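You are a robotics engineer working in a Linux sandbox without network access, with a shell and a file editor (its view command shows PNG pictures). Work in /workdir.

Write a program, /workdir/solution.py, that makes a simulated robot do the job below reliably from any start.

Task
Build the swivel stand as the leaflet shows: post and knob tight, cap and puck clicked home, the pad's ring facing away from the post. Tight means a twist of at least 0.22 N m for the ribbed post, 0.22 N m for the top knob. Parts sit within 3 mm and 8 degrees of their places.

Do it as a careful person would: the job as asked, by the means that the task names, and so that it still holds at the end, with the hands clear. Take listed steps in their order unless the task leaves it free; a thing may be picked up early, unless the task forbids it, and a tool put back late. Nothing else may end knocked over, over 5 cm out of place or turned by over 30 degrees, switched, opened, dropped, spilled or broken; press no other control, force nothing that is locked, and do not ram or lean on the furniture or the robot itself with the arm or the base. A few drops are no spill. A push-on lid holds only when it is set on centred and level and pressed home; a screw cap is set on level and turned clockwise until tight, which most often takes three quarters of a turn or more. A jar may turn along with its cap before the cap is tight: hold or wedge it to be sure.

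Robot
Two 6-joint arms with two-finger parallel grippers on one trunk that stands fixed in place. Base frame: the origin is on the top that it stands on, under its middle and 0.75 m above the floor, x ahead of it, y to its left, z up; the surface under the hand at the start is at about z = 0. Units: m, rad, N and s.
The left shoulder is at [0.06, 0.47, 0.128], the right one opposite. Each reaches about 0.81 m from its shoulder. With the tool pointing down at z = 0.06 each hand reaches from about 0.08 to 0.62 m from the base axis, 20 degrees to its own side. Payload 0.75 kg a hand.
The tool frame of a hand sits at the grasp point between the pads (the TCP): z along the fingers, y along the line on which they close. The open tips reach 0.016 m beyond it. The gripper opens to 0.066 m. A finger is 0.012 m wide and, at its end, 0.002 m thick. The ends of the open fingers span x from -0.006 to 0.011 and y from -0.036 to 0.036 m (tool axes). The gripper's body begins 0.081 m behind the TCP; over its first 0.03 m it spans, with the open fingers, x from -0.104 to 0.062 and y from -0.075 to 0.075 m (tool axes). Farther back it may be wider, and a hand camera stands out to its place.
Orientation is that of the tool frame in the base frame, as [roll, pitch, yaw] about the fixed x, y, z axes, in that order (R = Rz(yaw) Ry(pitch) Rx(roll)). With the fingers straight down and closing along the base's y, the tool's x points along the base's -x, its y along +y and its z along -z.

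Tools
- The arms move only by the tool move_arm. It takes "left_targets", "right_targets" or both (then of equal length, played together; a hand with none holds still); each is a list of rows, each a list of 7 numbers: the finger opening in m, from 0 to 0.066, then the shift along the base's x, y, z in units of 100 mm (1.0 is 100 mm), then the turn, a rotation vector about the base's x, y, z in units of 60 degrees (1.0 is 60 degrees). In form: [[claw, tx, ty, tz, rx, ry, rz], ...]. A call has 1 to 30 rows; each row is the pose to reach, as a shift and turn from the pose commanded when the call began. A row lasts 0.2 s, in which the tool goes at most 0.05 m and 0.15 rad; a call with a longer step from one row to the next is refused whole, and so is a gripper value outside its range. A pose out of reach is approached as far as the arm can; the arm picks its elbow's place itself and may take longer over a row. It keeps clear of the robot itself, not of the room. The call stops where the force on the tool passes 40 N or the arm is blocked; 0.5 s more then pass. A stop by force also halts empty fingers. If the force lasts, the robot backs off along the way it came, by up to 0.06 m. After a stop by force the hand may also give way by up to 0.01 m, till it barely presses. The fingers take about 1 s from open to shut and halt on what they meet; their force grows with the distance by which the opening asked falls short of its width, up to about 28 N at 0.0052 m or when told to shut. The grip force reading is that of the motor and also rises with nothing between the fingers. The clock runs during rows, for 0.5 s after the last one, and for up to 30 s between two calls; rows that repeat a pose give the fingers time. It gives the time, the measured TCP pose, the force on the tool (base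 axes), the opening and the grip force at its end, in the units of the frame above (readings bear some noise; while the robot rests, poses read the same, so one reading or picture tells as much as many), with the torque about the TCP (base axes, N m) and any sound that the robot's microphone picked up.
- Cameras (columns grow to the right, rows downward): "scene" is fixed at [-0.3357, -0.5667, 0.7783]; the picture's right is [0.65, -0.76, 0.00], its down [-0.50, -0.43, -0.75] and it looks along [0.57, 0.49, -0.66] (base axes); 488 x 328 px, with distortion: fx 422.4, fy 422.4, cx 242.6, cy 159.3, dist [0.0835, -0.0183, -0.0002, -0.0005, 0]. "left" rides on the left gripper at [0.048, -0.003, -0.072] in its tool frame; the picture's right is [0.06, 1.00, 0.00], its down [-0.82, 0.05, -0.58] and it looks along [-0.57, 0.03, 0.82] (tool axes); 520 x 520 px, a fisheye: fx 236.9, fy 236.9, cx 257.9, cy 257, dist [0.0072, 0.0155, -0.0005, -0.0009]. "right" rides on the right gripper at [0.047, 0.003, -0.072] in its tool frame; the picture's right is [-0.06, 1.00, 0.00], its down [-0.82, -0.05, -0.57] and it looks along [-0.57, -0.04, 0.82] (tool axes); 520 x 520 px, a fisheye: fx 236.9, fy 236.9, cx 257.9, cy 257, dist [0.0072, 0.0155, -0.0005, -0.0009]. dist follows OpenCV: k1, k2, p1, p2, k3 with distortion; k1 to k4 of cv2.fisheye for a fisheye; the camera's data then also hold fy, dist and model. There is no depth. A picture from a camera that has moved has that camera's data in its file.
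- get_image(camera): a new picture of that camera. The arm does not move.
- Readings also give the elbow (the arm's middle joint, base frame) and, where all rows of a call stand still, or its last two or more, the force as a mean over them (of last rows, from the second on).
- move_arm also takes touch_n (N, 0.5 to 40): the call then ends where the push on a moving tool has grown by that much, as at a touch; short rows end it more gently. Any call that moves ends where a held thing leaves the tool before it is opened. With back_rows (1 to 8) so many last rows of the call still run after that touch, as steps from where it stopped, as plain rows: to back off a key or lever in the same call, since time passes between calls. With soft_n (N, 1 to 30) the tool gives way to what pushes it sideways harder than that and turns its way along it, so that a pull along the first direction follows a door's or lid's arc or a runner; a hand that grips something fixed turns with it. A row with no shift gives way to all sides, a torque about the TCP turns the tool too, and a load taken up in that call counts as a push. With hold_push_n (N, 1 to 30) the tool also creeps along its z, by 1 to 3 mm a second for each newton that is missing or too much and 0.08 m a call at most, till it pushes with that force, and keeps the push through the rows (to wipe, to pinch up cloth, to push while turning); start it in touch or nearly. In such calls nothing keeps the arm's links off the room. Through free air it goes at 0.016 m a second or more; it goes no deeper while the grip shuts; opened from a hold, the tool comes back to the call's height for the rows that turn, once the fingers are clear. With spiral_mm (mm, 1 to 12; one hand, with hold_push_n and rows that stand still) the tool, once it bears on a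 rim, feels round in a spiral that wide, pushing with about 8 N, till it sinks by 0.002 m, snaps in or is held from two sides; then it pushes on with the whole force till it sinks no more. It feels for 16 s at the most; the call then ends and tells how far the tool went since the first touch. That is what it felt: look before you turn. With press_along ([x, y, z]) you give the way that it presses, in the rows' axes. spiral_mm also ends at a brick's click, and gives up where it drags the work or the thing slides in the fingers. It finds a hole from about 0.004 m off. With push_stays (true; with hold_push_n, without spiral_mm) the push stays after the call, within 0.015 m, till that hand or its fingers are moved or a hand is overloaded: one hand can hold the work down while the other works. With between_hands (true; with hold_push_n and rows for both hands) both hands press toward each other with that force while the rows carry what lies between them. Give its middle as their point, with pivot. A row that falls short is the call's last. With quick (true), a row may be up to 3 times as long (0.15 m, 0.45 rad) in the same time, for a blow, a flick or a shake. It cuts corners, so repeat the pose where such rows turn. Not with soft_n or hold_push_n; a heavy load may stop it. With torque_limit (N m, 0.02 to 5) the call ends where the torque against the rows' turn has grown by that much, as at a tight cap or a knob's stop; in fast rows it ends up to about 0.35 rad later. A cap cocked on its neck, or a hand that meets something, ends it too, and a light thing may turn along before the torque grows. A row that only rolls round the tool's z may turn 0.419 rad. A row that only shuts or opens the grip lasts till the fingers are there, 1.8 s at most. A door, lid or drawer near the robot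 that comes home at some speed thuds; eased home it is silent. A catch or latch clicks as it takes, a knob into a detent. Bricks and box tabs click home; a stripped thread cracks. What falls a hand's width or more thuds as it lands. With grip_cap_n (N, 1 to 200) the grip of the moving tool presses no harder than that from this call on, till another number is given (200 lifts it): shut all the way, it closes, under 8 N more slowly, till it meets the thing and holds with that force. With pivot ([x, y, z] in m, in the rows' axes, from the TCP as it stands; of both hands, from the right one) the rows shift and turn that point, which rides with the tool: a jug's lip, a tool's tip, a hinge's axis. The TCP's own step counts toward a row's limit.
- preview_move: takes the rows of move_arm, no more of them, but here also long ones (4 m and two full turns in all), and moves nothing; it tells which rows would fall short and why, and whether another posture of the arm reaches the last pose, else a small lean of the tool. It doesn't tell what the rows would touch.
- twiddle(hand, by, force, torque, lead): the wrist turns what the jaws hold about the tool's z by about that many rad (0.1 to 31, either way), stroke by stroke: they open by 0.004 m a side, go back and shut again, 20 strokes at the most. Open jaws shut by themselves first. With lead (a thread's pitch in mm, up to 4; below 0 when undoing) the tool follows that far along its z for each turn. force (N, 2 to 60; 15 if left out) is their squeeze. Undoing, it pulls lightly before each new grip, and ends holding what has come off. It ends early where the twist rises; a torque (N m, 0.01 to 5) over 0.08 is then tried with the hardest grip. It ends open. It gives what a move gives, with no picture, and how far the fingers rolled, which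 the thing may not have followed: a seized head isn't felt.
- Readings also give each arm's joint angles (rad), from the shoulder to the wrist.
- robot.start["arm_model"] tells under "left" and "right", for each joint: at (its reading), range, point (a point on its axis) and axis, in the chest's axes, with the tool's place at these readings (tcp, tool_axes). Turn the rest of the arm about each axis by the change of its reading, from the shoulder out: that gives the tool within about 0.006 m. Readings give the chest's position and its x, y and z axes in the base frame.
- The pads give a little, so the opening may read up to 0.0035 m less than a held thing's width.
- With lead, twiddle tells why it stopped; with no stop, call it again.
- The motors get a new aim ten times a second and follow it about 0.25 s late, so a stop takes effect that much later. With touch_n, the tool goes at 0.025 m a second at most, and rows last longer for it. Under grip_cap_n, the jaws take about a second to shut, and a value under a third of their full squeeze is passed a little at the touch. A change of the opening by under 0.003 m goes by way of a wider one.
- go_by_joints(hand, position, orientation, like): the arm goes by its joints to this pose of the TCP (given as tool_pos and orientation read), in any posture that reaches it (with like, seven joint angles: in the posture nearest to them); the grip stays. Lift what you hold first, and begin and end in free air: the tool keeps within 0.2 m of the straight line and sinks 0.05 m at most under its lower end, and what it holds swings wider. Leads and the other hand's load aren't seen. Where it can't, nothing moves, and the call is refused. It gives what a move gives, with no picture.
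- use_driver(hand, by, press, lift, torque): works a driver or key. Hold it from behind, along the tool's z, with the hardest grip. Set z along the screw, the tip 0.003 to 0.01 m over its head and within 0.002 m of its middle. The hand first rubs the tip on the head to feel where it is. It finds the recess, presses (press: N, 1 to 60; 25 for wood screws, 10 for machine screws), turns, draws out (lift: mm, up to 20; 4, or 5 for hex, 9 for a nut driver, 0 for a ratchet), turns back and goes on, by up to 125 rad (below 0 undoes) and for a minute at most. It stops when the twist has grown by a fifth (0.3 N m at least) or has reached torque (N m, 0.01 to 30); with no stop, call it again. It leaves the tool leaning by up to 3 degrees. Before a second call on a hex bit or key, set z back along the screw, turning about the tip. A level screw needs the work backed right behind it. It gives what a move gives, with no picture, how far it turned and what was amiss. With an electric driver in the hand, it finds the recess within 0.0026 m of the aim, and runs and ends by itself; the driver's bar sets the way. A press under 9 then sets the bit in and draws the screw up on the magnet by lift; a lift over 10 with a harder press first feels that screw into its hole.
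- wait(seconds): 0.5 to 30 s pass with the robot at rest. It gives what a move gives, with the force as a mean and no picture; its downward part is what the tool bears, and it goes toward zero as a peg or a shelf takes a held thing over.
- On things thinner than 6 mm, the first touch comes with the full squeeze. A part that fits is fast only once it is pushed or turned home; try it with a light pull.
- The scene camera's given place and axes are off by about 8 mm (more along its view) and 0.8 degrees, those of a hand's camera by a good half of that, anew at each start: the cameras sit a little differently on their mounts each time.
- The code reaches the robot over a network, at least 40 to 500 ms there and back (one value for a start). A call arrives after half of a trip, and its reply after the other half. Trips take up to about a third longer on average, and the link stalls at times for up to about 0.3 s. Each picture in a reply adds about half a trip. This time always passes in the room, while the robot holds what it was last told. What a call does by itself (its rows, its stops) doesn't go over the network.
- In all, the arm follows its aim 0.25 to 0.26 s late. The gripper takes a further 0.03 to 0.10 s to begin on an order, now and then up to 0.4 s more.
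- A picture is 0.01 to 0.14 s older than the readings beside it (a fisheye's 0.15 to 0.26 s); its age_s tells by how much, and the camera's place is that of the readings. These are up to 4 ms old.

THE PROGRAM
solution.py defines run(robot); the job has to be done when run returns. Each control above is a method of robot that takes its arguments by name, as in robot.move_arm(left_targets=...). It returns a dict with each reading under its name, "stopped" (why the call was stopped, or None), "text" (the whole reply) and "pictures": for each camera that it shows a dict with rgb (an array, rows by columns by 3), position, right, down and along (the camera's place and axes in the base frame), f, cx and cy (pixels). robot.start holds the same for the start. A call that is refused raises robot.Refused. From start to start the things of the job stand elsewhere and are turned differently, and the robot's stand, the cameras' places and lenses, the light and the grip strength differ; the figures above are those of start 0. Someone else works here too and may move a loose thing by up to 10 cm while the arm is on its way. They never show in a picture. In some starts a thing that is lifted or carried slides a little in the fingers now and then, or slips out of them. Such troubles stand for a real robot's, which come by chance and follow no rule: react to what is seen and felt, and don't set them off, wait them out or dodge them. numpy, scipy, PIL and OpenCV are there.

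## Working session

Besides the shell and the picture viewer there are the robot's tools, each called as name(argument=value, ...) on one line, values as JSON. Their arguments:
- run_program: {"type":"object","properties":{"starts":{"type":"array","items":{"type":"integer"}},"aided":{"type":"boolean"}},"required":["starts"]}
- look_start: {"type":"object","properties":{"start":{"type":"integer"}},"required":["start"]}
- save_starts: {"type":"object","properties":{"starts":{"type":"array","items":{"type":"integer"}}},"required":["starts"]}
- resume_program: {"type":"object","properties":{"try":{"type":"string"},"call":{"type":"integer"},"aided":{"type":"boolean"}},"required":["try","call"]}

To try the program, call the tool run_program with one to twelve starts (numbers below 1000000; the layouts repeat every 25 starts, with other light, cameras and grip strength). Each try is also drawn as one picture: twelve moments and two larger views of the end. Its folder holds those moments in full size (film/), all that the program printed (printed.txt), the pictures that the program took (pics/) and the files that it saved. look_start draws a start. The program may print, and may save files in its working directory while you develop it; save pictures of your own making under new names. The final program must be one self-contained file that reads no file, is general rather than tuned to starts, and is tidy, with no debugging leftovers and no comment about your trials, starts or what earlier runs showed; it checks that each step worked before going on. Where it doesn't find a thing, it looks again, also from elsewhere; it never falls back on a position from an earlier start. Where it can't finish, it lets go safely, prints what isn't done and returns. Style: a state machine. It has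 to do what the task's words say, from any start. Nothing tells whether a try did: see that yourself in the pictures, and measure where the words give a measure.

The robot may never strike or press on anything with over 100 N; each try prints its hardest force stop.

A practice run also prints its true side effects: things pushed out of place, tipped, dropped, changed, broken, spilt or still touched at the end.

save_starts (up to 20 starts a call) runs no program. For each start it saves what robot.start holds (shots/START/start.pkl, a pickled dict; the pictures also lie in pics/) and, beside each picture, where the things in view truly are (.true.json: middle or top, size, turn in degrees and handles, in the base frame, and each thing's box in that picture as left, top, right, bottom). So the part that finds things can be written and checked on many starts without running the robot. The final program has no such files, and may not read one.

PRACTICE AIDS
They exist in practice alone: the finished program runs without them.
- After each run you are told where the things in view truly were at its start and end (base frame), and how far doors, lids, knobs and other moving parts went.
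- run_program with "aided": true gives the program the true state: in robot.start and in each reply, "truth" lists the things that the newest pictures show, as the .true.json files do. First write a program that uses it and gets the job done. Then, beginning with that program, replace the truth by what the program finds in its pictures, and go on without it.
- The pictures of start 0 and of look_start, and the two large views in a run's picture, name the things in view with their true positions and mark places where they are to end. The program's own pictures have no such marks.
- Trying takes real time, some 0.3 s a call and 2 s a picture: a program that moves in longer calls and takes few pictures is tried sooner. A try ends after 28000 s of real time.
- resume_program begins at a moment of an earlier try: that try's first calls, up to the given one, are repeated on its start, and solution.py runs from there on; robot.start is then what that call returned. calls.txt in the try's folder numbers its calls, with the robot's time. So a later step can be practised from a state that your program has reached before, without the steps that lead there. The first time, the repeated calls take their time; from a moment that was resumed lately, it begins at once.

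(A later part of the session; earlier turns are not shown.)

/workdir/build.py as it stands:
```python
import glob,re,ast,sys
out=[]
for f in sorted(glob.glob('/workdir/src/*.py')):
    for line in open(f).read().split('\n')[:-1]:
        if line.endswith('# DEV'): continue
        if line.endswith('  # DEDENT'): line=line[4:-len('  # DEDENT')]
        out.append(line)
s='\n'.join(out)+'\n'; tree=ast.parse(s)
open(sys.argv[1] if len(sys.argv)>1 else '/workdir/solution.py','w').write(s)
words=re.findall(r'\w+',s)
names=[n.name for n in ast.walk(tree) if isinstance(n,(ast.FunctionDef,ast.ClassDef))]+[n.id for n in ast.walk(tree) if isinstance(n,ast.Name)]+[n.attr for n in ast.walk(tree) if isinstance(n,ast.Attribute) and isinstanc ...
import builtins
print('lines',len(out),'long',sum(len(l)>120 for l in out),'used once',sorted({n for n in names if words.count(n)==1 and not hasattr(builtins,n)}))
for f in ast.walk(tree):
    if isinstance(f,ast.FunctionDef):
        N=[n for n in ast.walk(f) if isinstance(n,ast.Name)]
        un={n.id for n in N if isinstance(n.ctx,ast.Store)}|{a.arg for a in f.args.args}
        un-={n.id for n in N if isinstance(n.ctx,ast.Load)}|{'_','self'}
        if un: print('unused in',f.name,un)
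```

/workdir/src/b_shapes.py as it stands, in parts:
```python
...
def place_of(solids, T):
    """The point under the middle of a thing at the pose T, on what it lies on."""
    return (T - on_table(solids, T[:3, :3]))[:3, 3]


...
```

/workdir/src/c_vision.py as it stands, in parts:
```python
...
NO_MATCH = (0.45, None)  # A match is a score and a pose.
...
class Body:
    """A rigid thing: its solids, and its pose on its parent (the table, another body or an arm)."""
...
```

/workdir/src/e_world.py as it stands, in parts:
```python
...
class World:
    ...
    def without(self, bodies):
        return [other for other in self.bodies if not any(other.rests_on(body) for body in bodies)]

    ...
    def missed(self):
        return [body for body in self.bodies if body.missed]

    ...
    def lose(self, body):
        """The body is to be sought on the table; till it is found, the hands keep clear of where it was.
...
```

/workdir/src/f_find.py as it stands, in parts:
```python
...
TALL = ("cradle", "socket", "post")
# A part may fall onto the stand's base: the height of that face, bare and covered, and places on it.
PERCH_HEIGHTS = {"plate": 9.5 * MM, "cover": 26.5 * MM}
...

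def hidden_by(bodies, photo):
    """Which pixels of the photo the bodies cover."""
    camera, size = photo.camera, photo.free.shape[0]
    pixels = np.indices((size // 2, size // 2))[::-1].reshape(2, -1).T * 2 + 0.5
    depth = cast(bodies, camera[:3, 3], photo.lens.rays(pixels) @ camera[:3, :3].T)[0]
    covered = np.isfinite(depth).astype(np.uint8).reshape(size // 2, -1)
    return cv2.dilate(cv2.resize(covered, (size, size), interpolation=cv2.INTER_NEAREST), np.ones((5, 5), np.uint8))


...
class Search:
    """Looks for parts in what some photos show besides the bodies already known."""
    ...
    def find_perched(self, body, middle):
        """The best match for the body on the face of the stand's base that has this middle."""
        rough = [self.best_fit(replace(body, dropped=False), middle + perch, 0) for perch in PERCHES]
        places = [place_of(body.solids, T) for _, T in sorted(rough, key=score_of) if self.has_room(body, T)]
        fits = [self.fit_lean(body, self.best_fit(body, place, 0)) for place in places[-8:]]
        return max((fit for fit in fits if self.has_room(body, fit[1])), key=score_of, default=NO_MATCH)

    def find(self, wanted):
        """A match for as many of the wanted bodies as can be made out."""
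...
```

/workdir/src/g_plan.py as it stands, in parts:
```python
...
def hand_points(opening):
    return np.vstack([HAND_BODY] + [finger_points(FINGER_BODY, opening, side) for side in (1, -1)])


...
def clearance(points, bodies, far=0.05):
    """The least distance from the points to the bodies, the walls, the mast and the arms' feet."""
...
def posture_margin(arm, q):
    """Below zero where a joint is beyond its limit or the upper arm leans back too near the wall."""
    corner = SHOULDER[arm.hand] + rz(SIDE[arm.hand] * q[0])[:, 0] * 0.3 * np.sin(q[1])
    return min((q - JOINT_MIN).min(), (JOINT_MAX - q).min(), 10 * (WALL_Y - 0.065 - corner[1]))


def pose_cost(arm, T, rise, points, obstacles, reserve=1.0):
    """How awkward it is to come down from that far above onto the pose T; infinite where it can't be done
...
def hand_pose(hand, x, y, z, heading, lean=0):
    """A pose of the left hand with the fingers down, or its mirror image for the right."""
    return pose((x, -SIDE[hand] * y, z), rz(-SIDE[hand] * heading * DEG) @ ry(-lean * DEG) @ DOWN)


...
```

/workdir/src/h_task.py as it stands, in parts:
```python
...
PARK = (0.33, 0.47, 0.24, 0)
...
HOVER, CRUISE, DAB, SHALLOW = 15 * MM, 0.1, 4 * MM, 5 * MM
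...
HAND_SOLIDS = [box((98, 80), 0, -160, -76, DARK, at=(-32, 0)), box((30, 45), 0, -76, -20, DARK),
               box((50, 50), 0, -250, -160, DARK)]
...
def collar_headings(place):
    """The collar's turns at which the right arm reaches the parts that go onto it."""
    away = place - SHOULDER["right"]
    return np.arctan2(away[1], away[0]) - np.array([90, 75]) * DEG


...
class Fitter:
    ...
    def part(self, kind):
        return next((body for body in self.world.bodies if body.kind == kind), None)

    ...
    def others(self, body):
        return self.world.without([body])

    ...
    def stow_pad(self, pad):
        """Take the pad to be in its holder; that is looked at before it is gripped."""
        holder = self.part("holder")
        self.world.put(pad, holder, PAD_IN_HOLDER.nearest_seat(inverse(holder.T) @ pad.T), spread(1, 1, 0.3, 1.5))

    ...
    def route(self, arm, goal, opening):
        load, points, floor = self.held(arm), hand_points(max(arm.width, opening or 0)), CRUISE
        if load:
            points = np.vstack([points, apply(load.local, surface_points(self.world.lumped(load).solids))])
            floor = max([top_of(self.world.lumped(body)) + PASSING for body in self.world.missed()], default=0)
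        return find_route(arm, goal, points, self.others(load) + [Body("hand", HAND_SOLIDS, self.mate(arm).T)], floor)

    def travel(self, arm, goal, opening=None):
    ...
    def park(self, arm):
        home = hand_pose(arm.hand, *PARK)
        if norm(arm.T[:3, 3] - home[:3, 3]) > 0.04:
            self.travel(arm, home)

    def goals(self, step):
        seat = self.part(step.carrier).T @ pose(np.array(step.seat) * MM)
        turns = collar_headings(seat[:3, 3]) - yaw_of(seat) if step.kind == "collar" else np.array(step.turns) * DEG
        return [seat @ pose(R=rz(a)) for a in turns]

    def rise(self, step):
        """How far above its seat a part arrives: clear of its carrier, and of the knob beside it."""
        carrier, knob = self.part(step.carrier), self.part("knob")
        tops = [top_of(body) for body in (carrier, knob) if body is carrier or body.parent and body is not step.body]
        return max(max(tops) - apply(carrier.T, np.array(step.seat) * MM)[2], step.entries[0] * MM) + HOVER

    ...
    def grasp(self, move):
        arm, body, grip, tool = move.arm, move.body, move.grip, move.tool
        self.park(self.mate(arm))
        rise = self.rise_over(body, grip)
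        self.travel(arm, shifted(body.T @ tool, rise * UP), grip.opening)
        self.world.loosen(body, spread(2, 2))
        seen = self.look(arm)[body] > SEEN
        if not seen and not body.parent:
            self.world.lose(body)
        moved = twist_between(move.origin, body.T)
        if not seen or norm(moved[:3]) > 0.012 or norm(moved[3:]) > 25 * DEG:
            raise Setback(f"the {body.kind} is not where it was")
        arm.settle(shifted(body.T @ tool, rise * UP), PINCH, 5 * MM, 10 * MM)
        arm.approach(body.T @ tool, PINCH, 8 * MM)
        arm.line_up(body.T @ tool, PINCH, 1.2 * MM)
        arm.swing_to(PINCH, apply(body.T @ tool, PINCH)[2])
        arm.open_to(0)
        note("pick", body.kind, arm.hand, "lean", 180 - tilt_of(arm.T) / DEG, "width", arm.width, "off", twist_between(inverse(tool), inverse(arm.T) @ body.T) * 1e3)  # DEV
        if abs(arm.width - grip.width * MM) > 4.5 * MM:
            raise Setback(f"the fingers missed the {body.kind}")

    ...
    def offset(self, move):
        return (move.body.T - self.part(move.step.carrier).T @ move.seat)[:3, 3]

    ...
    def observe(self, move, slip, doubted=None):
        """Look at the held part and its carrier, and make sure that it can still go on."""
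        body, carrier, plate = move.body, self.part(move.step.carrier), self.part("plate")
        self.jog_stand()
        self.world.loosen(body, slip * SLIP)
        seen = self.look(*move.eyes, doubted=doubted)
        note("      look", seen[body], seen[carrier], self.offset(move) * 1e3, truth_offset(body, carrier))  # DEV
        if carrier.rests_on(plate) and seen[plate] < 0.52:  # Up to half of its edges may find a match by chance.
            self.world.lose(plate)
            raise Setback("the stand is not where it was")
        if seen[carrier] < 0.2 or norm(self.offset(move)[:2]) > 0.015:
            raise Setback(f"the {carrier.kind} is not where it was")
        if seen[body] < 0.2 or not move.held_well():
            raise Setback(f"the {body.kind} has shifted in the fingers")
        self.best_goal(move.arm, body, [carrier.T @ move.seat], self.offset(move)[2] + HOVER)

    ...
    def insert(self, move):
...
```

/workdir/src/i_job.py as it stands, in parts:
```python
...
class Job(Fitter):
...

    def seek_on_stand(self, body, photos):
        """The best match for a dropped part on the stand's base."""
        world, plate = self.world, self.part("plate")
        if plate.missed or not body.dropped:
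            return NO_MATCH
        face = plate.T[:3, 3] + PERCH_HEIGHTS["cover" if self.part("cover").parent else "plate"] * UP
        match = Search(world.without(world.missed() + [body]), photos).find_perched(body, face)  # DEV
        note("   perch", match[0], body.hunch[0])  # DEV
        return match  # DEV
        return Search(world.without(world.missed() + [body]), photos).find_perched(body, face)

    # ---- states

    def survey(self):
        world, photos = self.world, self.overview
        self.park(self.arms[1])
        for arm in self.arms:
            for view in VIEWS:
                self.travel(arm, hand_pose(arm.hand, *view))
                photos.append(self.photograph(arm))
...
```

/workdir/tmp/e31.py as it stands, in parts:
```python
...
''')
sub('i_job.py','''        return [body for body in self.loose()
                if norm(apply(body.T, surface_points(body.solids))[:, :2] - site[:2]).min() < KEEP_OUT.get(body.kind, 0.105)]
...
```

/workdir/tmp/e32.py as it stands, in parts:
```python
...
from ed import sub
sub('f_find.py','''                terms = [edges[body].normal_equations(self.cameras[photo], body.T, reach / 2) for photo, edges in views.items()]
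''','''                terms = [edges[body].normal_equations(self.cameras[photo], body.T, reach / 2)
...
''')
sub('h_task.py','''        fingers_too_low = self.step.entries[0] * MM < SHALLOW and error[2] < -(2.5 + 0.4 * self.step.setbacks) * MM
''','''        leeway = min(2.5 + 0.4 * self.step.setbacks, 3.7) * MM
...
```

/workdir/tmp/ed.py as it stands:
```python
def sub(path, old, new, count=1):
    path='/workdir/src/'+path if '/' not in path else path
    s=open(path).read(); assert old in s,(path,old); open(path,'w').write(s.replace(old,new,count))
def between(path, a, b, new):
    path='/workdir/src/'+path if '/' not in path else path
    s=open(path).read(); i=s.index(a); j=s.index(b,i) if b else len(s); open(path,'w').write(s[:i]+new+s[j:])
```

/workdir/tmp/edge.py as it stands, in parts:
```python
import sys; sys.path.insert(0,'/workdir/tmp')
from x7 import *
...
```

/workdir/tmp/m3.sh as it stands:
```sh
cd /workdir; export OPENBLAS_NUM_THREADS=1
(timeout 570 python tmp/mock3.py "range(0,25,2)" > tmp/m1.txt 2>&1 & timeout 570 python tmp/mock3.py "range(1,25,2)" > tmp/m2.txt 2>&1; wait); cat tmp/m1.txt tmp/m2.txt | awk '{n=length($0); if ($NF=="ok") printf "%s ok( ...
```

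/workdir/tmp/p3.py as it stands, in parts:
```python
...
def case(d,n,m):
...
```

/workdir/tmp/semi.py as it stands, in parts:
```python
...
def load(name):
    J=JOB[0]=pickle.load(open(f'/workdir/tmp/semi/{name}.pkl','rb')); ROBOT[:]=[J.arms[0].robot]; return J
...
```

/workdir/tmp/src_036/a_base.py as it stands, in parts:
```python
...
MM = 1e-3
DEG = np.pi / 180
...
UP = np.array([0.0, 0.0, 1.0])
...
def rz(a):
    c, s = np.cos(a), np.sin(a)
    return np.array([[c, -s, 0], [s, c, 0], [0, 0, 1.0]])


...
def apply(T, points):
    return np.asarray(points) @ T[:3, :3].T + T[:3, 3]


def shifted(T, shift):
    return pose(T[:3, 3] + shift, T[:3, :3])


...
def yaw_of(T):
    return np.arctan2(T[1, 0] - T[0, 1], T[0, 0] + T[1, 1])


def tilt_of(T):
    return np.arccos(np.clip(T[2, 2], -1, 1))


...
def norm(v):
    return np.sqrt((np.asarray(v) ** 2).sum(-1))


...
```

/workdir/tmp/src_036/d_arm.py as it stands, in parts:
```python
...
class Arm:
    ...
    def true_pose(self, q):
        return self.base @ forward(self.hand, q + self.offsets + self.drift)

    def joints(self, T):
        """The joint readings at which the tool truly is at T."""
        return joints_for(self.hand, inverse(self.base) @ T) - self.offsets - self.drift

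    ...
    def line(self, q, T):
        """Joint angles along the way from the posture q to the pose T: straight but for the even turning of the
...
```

```bash
cd /workdir && for s in 1010 1013 1014; do echo == $s; grep "pick\|SETBACK\|inspected\|matches\|perch" runs/041_start$s/notes.txt | sed 's/ off \[.*//; s/np.float64//g' | cut -c1-170 | awk '/EMULATED/{f=1} f' | tail -n 42; done; for s in 1012 1016; do echo == $s; grep "pick\|SETBACK\|inspected\|matches\|perch" runs/041_start$s/notes.txt | sed 's/ off \[.*//; s/np.float64//g' | cut -c1-170 | awk '/EMULATED/{f=1} f' | head -n 18; done
```

```text
== 1010
[431] SETBACK EMULATED glide at [ -3.83 -33.68   0.  ]
[476]    perch 0.902 0.45
[484]    perch 0.869 0.45
[484]    matches [(0.8638000889227143), (0.8692802513767156)]
[484]    inspected glide 0.0 [0. 0. 1.] [198.57 -69.85  26.5 ] ([0.194, -0.067, 0.031], [0.027, 0.035], -32.0, 180)
[490] pick glide right lean 10.119 width 0.038
[522] SETBACK the collar is not where it was
[534] pick collar right lean 1.013 width 0.046
[568] pick glide right lean 0.595 width 0.038
[605] pick knob right lean 0.666 width 0.036
[609] SETBACK EMULATED knob at [  8.96 -41.77   0.  ]
[622]    matches [(0.9024163526348291)]
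[622]    inspected knob 180.0 [-0. -0. -1.] [ 218.14 -140.49    0.  ] ([0.214, -0.137, 0.01], [0.0, 0.02], -165.0, 180)
[628] pick knob right lean 40.155 width 0.037
[646]    matches [(0.9021667257982057)]
[646]    inspected knob 88.0 [-0.7  -0.72  0.03] [ 196.98 -243.85    0.  ] ([0.193, -0.242, 0.019], [-0.006, 0.043], -31.0, 86)
[652] pick knob right lean 0.175 width 0.037
[670]    matches [(0.896413465211088)]
[670]    inspected knob 88.0 [-1.    0.    0.03] [ 243.23 -282.81   -0.  ] ([0.239, -0.28, 0.019], [-0.006, 0.043], -78.0, 86)
[676] pick knob right lean 39.849 width 0.037
[694]    matches [(0.9431373576685725)]
[694]    inspected knob 0.0 [0. 0. 1.] [ 190.2  -249.57   -0.  ] ([0.186, -0.247, 0.01], [0.0, 0.02], 30.0, 0)
[701] pick knob right lean 0.908 width 0.037
[705] SETBACK EMULATED knob at [ -4.09 -50.19   0.  ]
[750]    perch 0.774 0.45
[758]    perch 0.668 0.45
[758]    matches [(0.6592979792641445), (0.6680244970123314)]
[758]    inspected knob 0.0 [0. 0. 1.] [201.93 -62.07  26.5 ] ([0.197, -0.06, 0.037], [0.027, 0.047], 56.0, 0)
[764] pick knob right lean 20.473 width 0.037
[779] pick knob right lean 0.209 width 0.036
[783] SETBACK EMULATED knob at [ -3.61 -51.5    0.  ]
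[828]    perch 0.785 0.45
[836]    perch 0.69 0.45
[836]    matches [(0.6966238643183134), (0.6899863139279194)]
[836]    inspected knob 0.0 [0. 0. 1.] [205.39 -61.94  26.5 ] ([0.2, -0.059, 0.037], [0.027, 0.047], -122.0, 0)
[843] pick knob right lean 19.626 width 0.037
[859] pick knob right lean 0.029 width 0.036
== 1013
[231] SETBACK EMULATED trim at [-4.53 47.68  0.  ]
[276]    perch 0.696 0.45
[285]    perch 0.722 0.45
[285]    matches [(0.7039678250385071), (0.7218031327988511)]
[285]    inspected trim 0.0 [0. 0. 1.] [177.13  59.51  26.5 ] ([0.176, 0.061, 0.031], [0.027, 0.035], 80.0, 0)
[291] pick trim left lean 0.497 width 0.04
[336] pick post left lean 10.518 width 0.038
[350] pick post left lean 0.088 width 0.038
[468] pick glide right lean 0.45 width 0.038
[472] SETBACK EMULATED glide at [ 28.71 -17.42   0.  ]
[521]    perch 0.796 0.45
[529]    perch 0.814 0.45
[529]    matches [(0.8123056787519477), (0.8139205037808214)]
[529]    inspected glide 0.0 [0. 0. 1.] [217.71 -15.9   26.5 ] ([0.217, -0.015, 0.031], [0.027, 0.035], -174.0, 180)
[536] pick glide right lean 20.115 width 0.038
[578] pick collar right lean 0.48 width 0.047
[583] SETBACK EMULATED collar at [ 23.76 -38.75   0.  ]
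[632]    perch 0.544 0.45
[640]    perch 0.46 0.45
[640]    matches [(0.7918910463424297), (0.4603272963283706)]
[640]    inspected collar 0.0 [0. 0. 1.] [214.51 -30.26  26.5 ] ([0.218, -0.027, 0.044], [0.027, 0.061], -16.0, 0)
[646] pick collar right lean 20.045 width 0.047
[686] pick glide right lean 0.337 width 0.038
[690] SETBACK EMULATED glide at [ 34.27 -22.41   0.  ]
[703]    matches [(0.8861344713165152)]
[703]    inspected glide 0.0 [0. 0. 1.] [438.05 -23.46   0.  ] ([0.437, -0.023, 0.004], [0.0, 0.008], -95.0, 0)
[712] pick glide right lean 9.526 width 0.036
== 1014
[424] SETBACK EMULATED glide at [-12.44  38.76   0.  ]
[471]    perch 0.842 0.45
[480]    perch 0.776 0.45
[480]    matches [(0.7761596439060736), (0.7758684626750808)]
[480]    inspected glide 0.0 [0. 0. 1.] [165.13  54.97  26.5 ] ([0.153, 0.055, 0.031], [0.027, 0.035], 4.0, 0)
[486] pick glide left lean 10.18 width 0.037
[523] pick collar right lean 0.016 width 0.046
[566] pick glide left lean 9.846 width 0.037
[601] pick knob right lean 0.171 width 0.037
[605] SETBACK EMULATED knob at [ 38.45 -20.79   0.  ]
[618]    matches [(0.8275959656040304)]
[618]    inspected knob 88.0 [-0.85  0.53  0.03] [344.48 116.16   0.  ] ([0.332, 0.117, 0.019], [-0.006, 0.043], 45.0, 86)
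[624] pick knob left lean 30.272 width 0.037
[641]    matches [(0.7623096263415264)]
[641]    inspected knob 0.0 [0. 0. 1.] [344.59 174.15  -0.  ] ([0.331, 0.174, 0.01], [0.0, 0.02], 46.0, 0)
[650] pick knob left lean 0.272 width 0.037
[654] SETBACK EMULATED knob at [35.96 34.68  0.  ]
[666]    perch 0.959 0.45
[666]    matches [(0.9589612099855696), (0.958501739282078)]
[666]    inspected knob 0.0 [0. 0. 1.] [285.24  18.1    0.  ] ([0.273, 0.017, 0.01], [0.0, 0.02], 153.0, 0)
[674] pick knob left lean 20.49 width 0.037
[689] pick knob left lean 0.222 width 0.037
[693] SETBACK EMULATED knob at [45.08 25.61  0.  ]
[705]    matches [(0.8267699317741442)]
[705]    inspected knob 88.0 [0.35 0.94 0.03] [307.84  43.91  -0.  ] ([0.296, 0.043, 0.019], [-0.007, 0.044], 158.0, 90)
[710] pick knob left lean 30.139 width 0.037
[727]    matches [(0.8070546646539487)]
[727]    inspected knob 0.0 [0. 0. 1.] [391.19 129.11  -0.  ] ([0.38, 0.129, 0.01], [0.0, 0.02], 171.0, 0)
[735] pick knob left lean 0.096 width 0.037
== 1012
[80] SETBACK EMULATED slug at [-29.95  23.59   0.  ]
[127]    perch 0.638 0.456
[136]    perch 0.397 0.45
[136]    matches [(0.45408740237516665), (0.3966723540757244)]
[136]    inspected slug 0.0 [0. 0. 1.] [182.6    7.38  10.4 ] ([0.186, 0.005, 0.02], [0.013, 0.027], 164.0, 0)
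[141] pick slug left lean 0.293 width 0.027
[147] SETBACK the slug has shifted in the fingers
[164] pick slug left lean 0.244 width 0.026
[190] pick slug left lean 0.334 width 0.026
[194] SETBACK EMULATED slug at [-13.34  45.71   0.  ]
[206]    perch 0.543 0.45
[206]    matches [(0.8508910744553067), (0.5426863029123047)]
[206]    inspected slug 0.0 [0. 0. 1.] [196.67  63.28  -0.  ] ([0.201, 0.061, 0.007], [0.0, 0.014], -143.0, 0)
[213] pick slug right lean 0.13 width 0.027
[241] pick slug left lean 0.107 width 0.026
[245] SETBACK EMULATED slug at [19.25 31.33  0.  ]
[288]    matches [(0.5390641342112837)]
[288]    inspected slug 0.0 [0. 0. 1.] [ 409.15 -551.6     0.  ] ([0.181, -0.041, 0.015], [0.008, 0.022], 158.0, 0)
== 1016
[84] SETBACK EMULATED slug at [-1.31 36.54  0.  ]
[98]    matches [(0.9679711143725892)]
[98]    inspected slug 0.0 [0. 0. 1.] [333.43 176.92   0.  ] ([0.328, 0.179, 0.007], [0.0, 0.014], 107.0, 180)
[105] pick slug left lean 0.346 width 0.027
[136] pick slug left lean 0.055 width 0.027
[140] SETBACK EMULATED slug at [24.96 32.34  0.  ]
[152]    matches [(0.9441785856060599)]
[152]    inspected slug 0.0 [0. 0. 1.] [245.93 103.15   0.  ] ([0.241, 0.104, 0.007], [0.0, 0.014], 50.0, 0)
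[160] pick slug left lean 0.043 width 0.027
[187] pick slug left lean 20.059 width 0.027
[191] SETBACK EMULATED slug at [-17.68  34.84   0.  ]
[233]    matches [(0.5298887391802991)]
[233]    inspected slug 90.0 [-0.72  0.7   0.  ] [ 407.83 -554.57    0.  ] ([0.239, 0.008, 0.015], [0.008, 0.022], -44.0, 180)
[235] SETBACK the slug is not where it was
[274]    perch 0.426 0.571
[279]    matches [(0.3443518713004119)]
[279]    inspected slug 0.0 [0. 0. 1.] [ 221.64 -565.72   -0.  ] ([0.239, 0.008, 0.015], [0.008, 0.022], -44.0, 180)
[281] SETBACK the slug is not where it was
```

```bash
cd /workdir && export OPENBLAS_NUM_THREADS=1 && ls runs/041_start1012/ck_2[45]* runs/041_start1016/ck_19* runs/041_start1008/ck_9* runs/041_start1018/ck_2[67]* && cat > tmp/p5.py <<'E'
import sys; sys.path.insert(0,'/workdir/tmp')
from p3 import *
dev.note=lambda *a: None
for c in sys.argv[1:]:
    d,n,m=c.split(':'); J,b,P=case(('040' if int(d)<1008 else '041')+'_start'+d,int(n),int(m)); W=J.world; p=J.part('plate'); b.dropped=True
    K=W.without(W.missed()); M=[]
    for k in range(len(P)):
        F=Search(K,P[max(0,k-2):k+1]).find([b])
        if F:
            s=F[0][0]-0.25*norm((F[0][1]-b.T)[:2,3]); M.append((s,F[0][1],k))
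    if M: s,T,k=max(M,key=score_of); print(c,'table',k,round(s,2),place_of(b.solids,T)*1e3,round(tilt_of(T)/DEG))
    for h in (9.5,22) if b.kind=='slug' else ():
        s,T=Search(K,P).find_perched(b,p.T[:3,3]+h*MM*UP)
        print(c,b.kind,h,round(s,2),T is not None and (place_of(b.solids,T)-p.T[:3,3])*1e3,T is not None and round(tilt_of(T)/DEG),flush=True)
E
(python tmp/p5.py 1012:249:283 1016:195:228 1008:98:143 1018:279:312 > tmp/d1.txt 2>&1 & python tmp/p5.py 1000:192:237 1004:178:221 1000:388:404 > tmp/d2.txt 2>&1; wait); cat tmp/d1.txt tmp/d2.txt
```

```text
runs/041_start1008/ck_91.pkl
runs/041_start1008/ck_98.pkl
runs/041_start1012/ck_243.pkl
runs/041_start1012/ck_249.pkl
runs/041_start1016/ck_195.pkl
runs/041_start1018/ck_272.pkl
runs/041_start1018/ck_279.pkl
1012:249:283 slug 9.5 0.64 [15.16 37.81  7.3 ] 14
1012:249:283 slug 22 0.42 [14.37 39.93 22.  ] 0
1016:195:228 table 6 0.4 [-36.32 -63.79  -0.  ] 90
1016:195:228 slug 9.5 0.41 [ 20.07 -32.28   9.5 ] 0
1016:195:228 slug 22 0.86 [-22.78  32.34  22.  ] 0
1008:98:143 slug 9.5 0.44 [-24.83  28.44   9.5 ] 0
1008:98:143 slug 22 0.37 [30.74 47.25 22.  ] 90
1018:279:312 table 6 0.91 [274.95 144.81  -0.  ] 90
1000:192:237 slug 9.5 0.54 [36.81  9.98  9.5 ] 0
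1000:192:237 slug 22 0.48 [37.03  9.53 22.  ] 0
1004:178:221 table 8 0.43 [233.35 597.31   0.  ] 0
1004:178:221 slug 9.5 0.64 [ 4.66 34.9   8.64] 9
1004:178:221 slug 22 0.66 [ 4.79 34.71  9.36] 8
1000:388:404 table 4 0.68 [245.95  40.67   0.  ] 0
1000:388:404 slug 9.5 0.37 [-28.79  15.82   9.5 ] 0
1000:388:404 slug 22 0.48 [-37.29  -7.62  22.  ] 0
```

```bash
cd /workdir && export OPENBLAS_NUM_THREADS=1 && python - <<'E'
import sys; sys.path.insert(0,'tmp')
from ed import *
between('f_find.py','# A part may fall onto','\n\ndef hidden_by','''# A part may fall onto the stand's base: the heights of the plate and its slugs, that of the cover, and places there.
PERCH_HEIGHTS = {"plate": (9.5 * MM, 22 * MM), "cover": (26.5 * MM,)}
PERCHES = [radius * MM * rz(a * DEG)[:, 0] for radius in (38, 52) for a in range(0, 360, 15)]
''')
between('i_job.py','    def seek_on_stand','    # ---- states','''    def seek_on_stand(self, body, photos):
        """The best match for a dropped part on the stand's base."""
        world, plate = self.world, self.part("plate")
        if plate.missed or not body.dropped:
            return NO_MATCH
        search = Search(world.without(world.missed() + [body]), photos)
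        heights = PERCH_HEIGHTS["cover" if self.part("cover").parent else "plate"]
        return max((search.find_perched(body, plate.T[:3, 3] + height * UP) for height in heights), key=score_of)

''')
sub('h_task.py','''        if abs(arm.width - grip.width * MM) > 4.5 * MM:
''','''        if arm.width < 0.5 * grip.width * MM and not body.parent:
            self.world.lose(body)
        if abs(arm.width - grip.width * MM) > 4.5 * MM:
''')
E
rm -f tmp/fail_*; PM=0.9 SEED=3 bash tmp/m3.sh
```

```text
150 ok(25); 152 ok(23); 154 ok(32); 6 ok(27); 133 ok(29); 135 ok(30); 
137 cpu 99 sim 897 [ 0 ... o free way cap:r20 !the left arm finds no free way cap:r20 !the left arm finds no free way cap:r20 !the left arm finds no free way cap:r20 !the left arm finds no free way cap:r20 !the left arm finds no free way cap:r20 !the left arm finds no free way UNDONE cap
139 ok(28); 141 ok(28); 143 ok(31); 145 ok(25); 147 ok(39); 149 ok(32); 151 ok(30); 153 ok(28); 155 ok(25); 157 ok(26); 134 ok(29); 136 ok(26); 
138 cpu 44 sim 1369 [  ... e brought to its place as it i pad:r10 !the pad can't be brought to its place as it i pad:r10 !the pad can't be brought to its place as it i pad:r10 !the pad can't be brought to its place as it i pad:r10 !the pad can't be brought to its place as it i UNDONE pad
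140 ok(26); 142 ok(28); 144 ok(29); 146 ok(26); 148 ok(28); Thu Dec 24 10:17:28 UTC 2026
```

```bash
cd /workdir && export OPENBLAS_NUM_THREADS=1 && grep -h "^137\|^138" tmp/m1.txt tmp/m2.txt | sed 's/!the [a-z]* is not where it was//g' | cut -c1-1100; python - <<'E'
from dev import *
for k in (12,13):
    J=pickle.load(open(f'tmp/fail_3_{k}.pkl','rb')); m=J.move
    for a in J.arms: print(k,a.hand,a.T[:3,3]*1e3,a.q,round(180-tilt_of(a.T)/DEG),clearance(apply(a.T,hand_points(a.width)),J.world.bodies),posture_margin(a,a.q))
    print(J.site,J.part('plate').T[:3,3],yaw_of(J.part('collar').T)/DEG,collar_headings(J.site)/DEG)
E
```

```text
137 cpu 99 sim 897 [ 0.21 -0.02] collar>:r <collar 114,-111>  plate>:r slug:l <slug 64,108>  slug:l slug:l <slug 239,196>  slug:l slug:l <slug 310,95>  slug:l slug:l <slug 442,497>  slug:l cover:l <cover 299,411>  cover:l trim:l <trim 358,292>  trim:l post:l <post 307,243>  post:l The post is tight, with a twist of 0.50 N m. glide:l <glide 143,129>  glide:l collar:r glide:r <glide 336,-183>  glide:r knob:r <knob 434,-52>  knob:r The knob is tight, with a twist of 0.50 N m. cradle:r <cradle 288,-443>  cradle:r link:r <link 281,-184>  link:r puck:r <puck 286,-337>  puck:r cap:r20 !the left arm finds no free way cap:r20 !the left arm finds no free way cap:r20 !the left arm finds no free way cap:r20 !the left arm finds no free way cap:r20 !the left arm finds no free way cap:r20 !the left arm finds no free way cap:r20 !the left arm finds no free way cap:r20 !the left arm finds no free way cap:r20 !the left arm finds no free way cap:r20 !the left arm finds no free way cap:r20 !the left arm finds no free way cap:r20 !the left arm finds no free way cap:r20 !the left arm finds no free way cap
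138 cpu 44 sim 1369 [ 0.21 -0.01] cap>:r plate>:l <plate 227,4>  slug:r <slug 317,-135>  slug:r slug:r <slug 355,-24>  slug:r slug:l <slug 352,280>  slug:l slug:l <slug 323,176>  slug:l cover:l <cover 518,420>  cover:l trim:l10 <trim 142,250>  trim:l10 post>:l20 <post -3,236>  post>:l10 post:l The post is tight, with a twist of 0.50 N m. glide:r <glide 441,-234>  glide:r10 collar:r <collar 408,-201>  collar:r glide:r <glide 439,-252>  glide:r20 knob:r <knob 73,-71>  knob>:r10 knob:r The knob is tight, with a twist of 0.50 N m. cradle:r10 <cradle 259,-445>  cradle:r10 link>:r10 <link 625,-245>  link:r20 puck:r10 <puck 271,-104>  puck:r30 cap:r <cap 246,-183>  cap:r socket:r <socket 571,-397>  socket:r cap:r pad:r10 !the pad can't be brought to its place as it i pad:r10 !the pad can't be brought to its place as it i pad:r10 !the pad can't be brought to its place as it i pad:r10 !the pad can't be brought to its place as it i pad:r10 !the pad can't be brought to its place as it i UNDONE pad
12 left [121.68 112.72 262.25] [ 1.57 -0.17  1.71 -0.31  1.34  0.92] 25 0.05 0.2541414388357188
12 right [258.4   11.47 168.81] [ 1.2   0.62  0.86 -0.04  1.65 -0.03] 0 0.01611809921259307 0.4363329930761199
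[ 0.21 -0.02  0.  ] [ 0.21 -0.02  0.  ] -18.43489109744301 [-18.43  -3.43]
13 left [330. 470. 240.] [ 0.   -0.28  1.83 -0.01  1.61 -0.03] 0 0.05 0.5317994962412345
13 right [ 330. -470.  240.] [ 0.02 -0.29  1.84 -0.04  1.62 -0.04] 0 0.05 0.5249007463078512
[ 0.21 -0.01  0.  ] [ 0.23  0.   -0.  ] -19.404647630616815 [-18.06  -3.06]
```

```bash
cd /workdir && export OPENBLAS_NUM_THREADS=1 && python - <<'E'
from dev import *
J=pickle.load(open(f'tmp/fail_3_12.pkl','rb')); a,b=J.arms; G=hand_pose('left',*PARK); pts=hand_points(a.width); H=[Body("hand", HAND_SOLIDS, b.T)]
path=[a.q]+a.line(a.q,G)
print(np.array([[clearance(apply(a.true_pose(q),pts),H)*1e3,posture_margin(a,q)*100] for q in path]).round().T)
print(bool(J.route(b,hand_pose('right',*PARK),None)))
J=pickle.load(open(f'tmp/fail_3_13.pkl','rb')); m=J.move; a=m.arm; st=J.steps[-1]; J.stow_pad(m.body); rise=J.rise(st); print(rise)
g=J.goals(st)[0]
for lean in (0,10,20,-10,-20):
  for h in (0,180):
    tool=m.grip.tool(h,lean); print(lean,h,np.allclose(tool,m.tool),[round(posture_margin(a,a.joints(shifted(g@tool,z*UP))),2) for z in (0,rise,rise+.015)],a.joints(shifted(g@tool,rise*UP)),pose_cost(a,shifted(g@tool,.003*UP),rise,hand_points(.016),J.others(m.body)))
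E
```

```text
[[ 35.  25.  16.   4.  -3.  -5.   7.   5.  -5. -10. -18. -12.  -6.  -1.  12.  26.  40.  50.  50.  50.  50.  50.  50.  50.  50.  50.  50.  50.  50.  50.  50.  50.  50.]
 [ 25.  24.  23.  23.  22.  22.  21.  21.  21.  21.  22.  23.  23.  24.  25.  27.  28.  30.  32.  34.  37.  39.  42.  45.  48.  51.  54.  58.  58.  57.  57.  56.  55.]]
True
0.037
0 0 False [np.float64(0.28), np.float64(0.08), np.float64(-0.13)] [ 1.33  0.54  0.56 -0.04  2.06  1.61] inf
0 180 False [np.float64(0.27), np.float64(0.07), np.float64(-0.17)] [ 1.35  0.54  0.55 -0.04  2.07 -1.52] inf
10 0 False [np.float64(0.24), np.float64(0.04), np.float64(-0.22)] [ 1.41  0.57  0.51 -0.24  2.1   1.59] inf
10 180 True [np.float64(0.3), np.float64(0.11), np.float64(-0.01)] [ 1.27  0.52  0.6   0.15  2.03 -1.51] 2.056204828471839
20 0 False [np.float64(0.21), np.float64(0.02), np.float64(-0.22)] [ 1.48  0.6   0.49 -0.44  2.12  1.57] inf
20 180 False [np.float64(0.32), np.float64(0.16), np.float64(0.07)] [ 1.19  0.49  0.68  0.34  1.98 -1.52] 1.954251026472637
-10 0 False [np.float64(0.3), np.float64(0.12), np.float64(0.01)] [1.26 0.51 0.62 0.15 2.02 1.61] 2.0319950721128786
-10 180 False [np.float64(0.24), np.float64(0.04), np.float64(-0.22)] [ 1.42  0.58  0.5  -0.24  2.1  -1.54] inf
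-20 0 False [np.float64(0.32), np.float64(0.16), np.float64(0.08)] [1.18 0.49 0.69 0.34 1.98 1.6 ] 1.9099744277231296
-20 180 False [np.float64(0.21), np.float64(0.02), np.float64(-0.22)] [ 1.49  0.6   0.49 -0.44  2.12 -1.56] inf
```

```bash
cd /workdir && export OPENBLAS_NUM_THREADS=1 && python - <<'E'
import sys; sys.path.insert(0,'tmp')
from ed import *
sub('h_task.py','''        home = hand_pose(arm.hand, *PARK)
        if norm(arm.T[:3, 3] - home[:3, 3]) > 0.04:
            self.travel(arm, home)
''','''        """Take the hand out of the way; the other one goes first if it bars the way."""
        home, mate = hand_pose(arm.hand, *PARK), self.mate(arm)
        if norm(arm.T[:3, 3] - home[:3, 3]) > 0.04:
            if not self.route(arm, home, None):
                self.travel(mate, hand_pose(mate.hand, *PARK))
            self.travel(arm, home)
''')
sub('h_task.py','[carrier.T @ move.seat], self.offset(move)[2] + HOVER)','[carrier.T @ move.seat], max(self.offset(move)[2], HOVER))')
E
rm -f tmp/fail_*; (PM=0.9 SEED=3 python tmp/mock3.py '[12]' | tail -c 150 & PM=0.9 SEED=3 python tmp/mock3.py '[13]' | tail -c 150; wait); PM=0.9 SEED=4 bash tmp/m3.sh
```

```text
 cap:r <cap 246,-183> !the cap is not where it was cap:r socket:r <socket 571,-397> !the socket is not where it was socket:r cap:r pad:r10 cap:r30 ok
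ap:r20 <cap 369,-137> !the cap is not where it was cap:r socket:r <socket 415,-240> !the socket is not where it was socket:r20 cap:r pad:r cap:r30 ok
150 ok(28); 152 ok(37); 154 ok(38); 6 ok(30); 133 ok(45); 135 ok(29); 137 ok(31); 139 ok(28); 141 ok(29); 143 ok(34); 145 ok(28); 147 ok(46); 149 ok(32); 151 ok(37); 153 ok(34); 155 ok(29); 157 ok(45); 134 ok(30); 136 ok(28); 138 ok(29); 140 ok(26); 142 ok(29); 144 ok(29); 146 ok(27); 148 ok(29); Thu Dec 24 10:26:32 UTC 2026
```

```bash
cd /workdir; export OPENBLAS_NUM_THREADS=1; ls; ls runs | tail -30; wc -l src/*.py solution.py; cmp solution.py tmp/final_036.py && echo same; python build.py tmp/built.py; python tmp/lint.py tmp/built.py
```

```text
__pycache__
build.py
dev.py
explib.py
geo.py
kin.py
pics
runs
shots
solution.py
src
start0
tmp
035_start177
035_start178
035_start179
035_start180
038_start181
038_start182
038_start183
038_start184
038_start185
038_start186
038_start187
038_start188
038_start189
038_start190
038_start191
038_start192
040_start1000
040_start1001
040_start1002
040_start1003
040_start1004
040_start1006
041_start1008
041_start1009
041_start1010
041_start1012
041_start1013
041_start1014
041_start1016
041_start1018
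   170 src/a_base.py
   167 src/b_shapes.py
   304 src/c_vision.py
   246 src/d_arm.py
   251 src/e_world.py
   242 src/f_find.py
   263 src/g_plan.py
   430 src/h_task.py
   325 src/i_job.py
  2276 solution.py
  4674 total
same
lines 2359 long 0 used once ['RED_SIDE', 'WHITE_SIDE', 'run']
unused def run
unused name WHITE_SIDE 175
unused name RED_SIDE 175
undefined set()
--- comments
176 # Colours relative to that of the table top.
333 # How a dropped part may come to lie: tilted about y after a turn about z, in degrees.
336 # Parts whose ends have the same outline; only the underside has a hole that is wider than this (mm, along y).
342 # Corners of a finger's outline in the tool frame, for the finger at +y with the gripper shut.
348 NO_MATCH = (0.45, None)  # A match is a score and a pose.
525 p = 2 * solid.paint + 1 - p  # A body that lies has its sides lit and its ends in the shade.
613 # A shadow may turn the contrast round within one paint, and leave only the hue to tell a thing from the table.
889 # How a part may have moved in the fingers between two looks, in the tool's axes.
1135 # The turns (degrees) at which a kind's footprint is sought, and further ones that give the same footprint.
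1142 # A part may fall onto the stand's base: the heights of the plate and its slugs, that of the cover, and places there.
1240 past_edge = (plan >= 0).cumprod(1) * (ys < ys[0] + 0.06)  # On the right, the table may end sooner.
1405 # The stand is carried by the topmost thing that is fixed to its plate, once the named part is on.
1905 self.world.lose(body)  # It goes on to tip or roll.
1928 # A hand's own camera tells least along the tool's x; past the pad it sees nothing of the seat.
1941 if carrier.rests_on(plate) and seen[plate] < 0.52:  # Up to half of its edges may find a match by chance.
2050 # Things are sought in these rounds, the large ones first.
2293 move.seat = pose(move.seat[:3, 3])  # It is the same either way round, and the pad's turn counts from it.
```

```bash
cd /workdir; export OPENBLAS_NUM_THREADS=1; cat tmp/x7.py; (time python tmp/x7.py 038_start189 | tail -1) 2>&1; python tmp/x7.py 035_start171 | tail -1
```

```text
import sys; sys.path.insert(0,'/workdir')
from dev import *
import dev,json
dev.checkpoint=lambda *a: None
class Pics:
    Refused=KeyError
    def __init__(s,d):
        s.start=pickle.load(open(f'shots/{d.split("start")[1]}/start.pkl','rb')); s.n=0; s.truth=None
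        s.F=sorted((int(os.path.basename(f).split('_')[0]),f) for f in glob.glob(f'runs/{d}/pics/*.png'))[3:]
        s.given={h:inverse(readpose(s.start,h))@campose(s.start['pictures'][h]) for h in HANDS}
    def go(s,J,n=None):
        s.n,s.f=next(x for x in s.F if x[0]>(s.n if n is None else n-1)); a=J.arms['right' in s.f]
        a.q=joints_for(a.hand,campose(json.load(open(s.f[:-3]+'json')))@inverse(s.given[a.hand])); a.T=a.true_pose(a.q); return a
    def get_image(s,camera): return {'pictures':{camera:{'rgb':cv2.imread(s.f)[...,::-1].copy()}}}
def survey(d):
    R=Pics(d); J=Job(R); J.travel=lambda *a: R.go(J); J.park=lambda a: setattr(a,'T',hand_pose(a.hand,*PARK)); J.survey(); del J.travel,J.park
    return J,R
if __name__=='__main__':
    J,R=survey(sys.argv[1])
    for b in J.world.bodies: print(b.kind,b.missed,(b.T[:2,3]*1e3).round(),round(yaw_of(b.T)/DEG),end='; ')
    b=J.part('link'); print(bool(J.plan_move(b,[b.T])))
leaflet False [612. 107.] -4; holder False [ 418. -345.] -90; plate False [316.  36.] 0; cover False [264. 357.] -13; collar False [ 398. -147.] 41; link False [ 276. -200.] 111; slug False [369. 297.] -4; slug False [400. 171.] 0; slug False [326. 217.] 0; slug False [ 123. -258.] 0; trim False [437. 247.] -11; glide False [461.  65.] 7; glide False [204.  75.] 0; puck False [232. 170.] 6; cap False [195. -59.] 0; knob False [ 519. -173.] 1; post False [432.  -2.] 5; cradle False [ 465. -238.] -2; socket False [ 253. -113.] 26; pad False [ 417. -345.] -90; True

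real	0m31.319s
user	0m31.057s
sys	0m0.411s
leaflet False [581.  60.] 2; holder False [ 403. -397.] -90; plate False [190.  -5.] 24; cover False [244. 390.] -12; collar False [ 313. -242.] 29; link False [ 323. -345.] 23; slug False [330. -95.] 0; slug False [391. -18.] 0; slug False [236. 239.] 0; slug False [328. 168.] 0; trim False [109. 142.] 0; glide False [ 417. -117.] 1; glide False [ 566. -275.] 3; puck False [ 199. -136.] 16; cap False [  69. -243.] 0; knob False [361.  43.] 2; post False [429. 290.] 8; cradle False [ 132. -216.] -3; socket False [ 459. -390.] 123; pad False [ 403. -397.] -90; True
```

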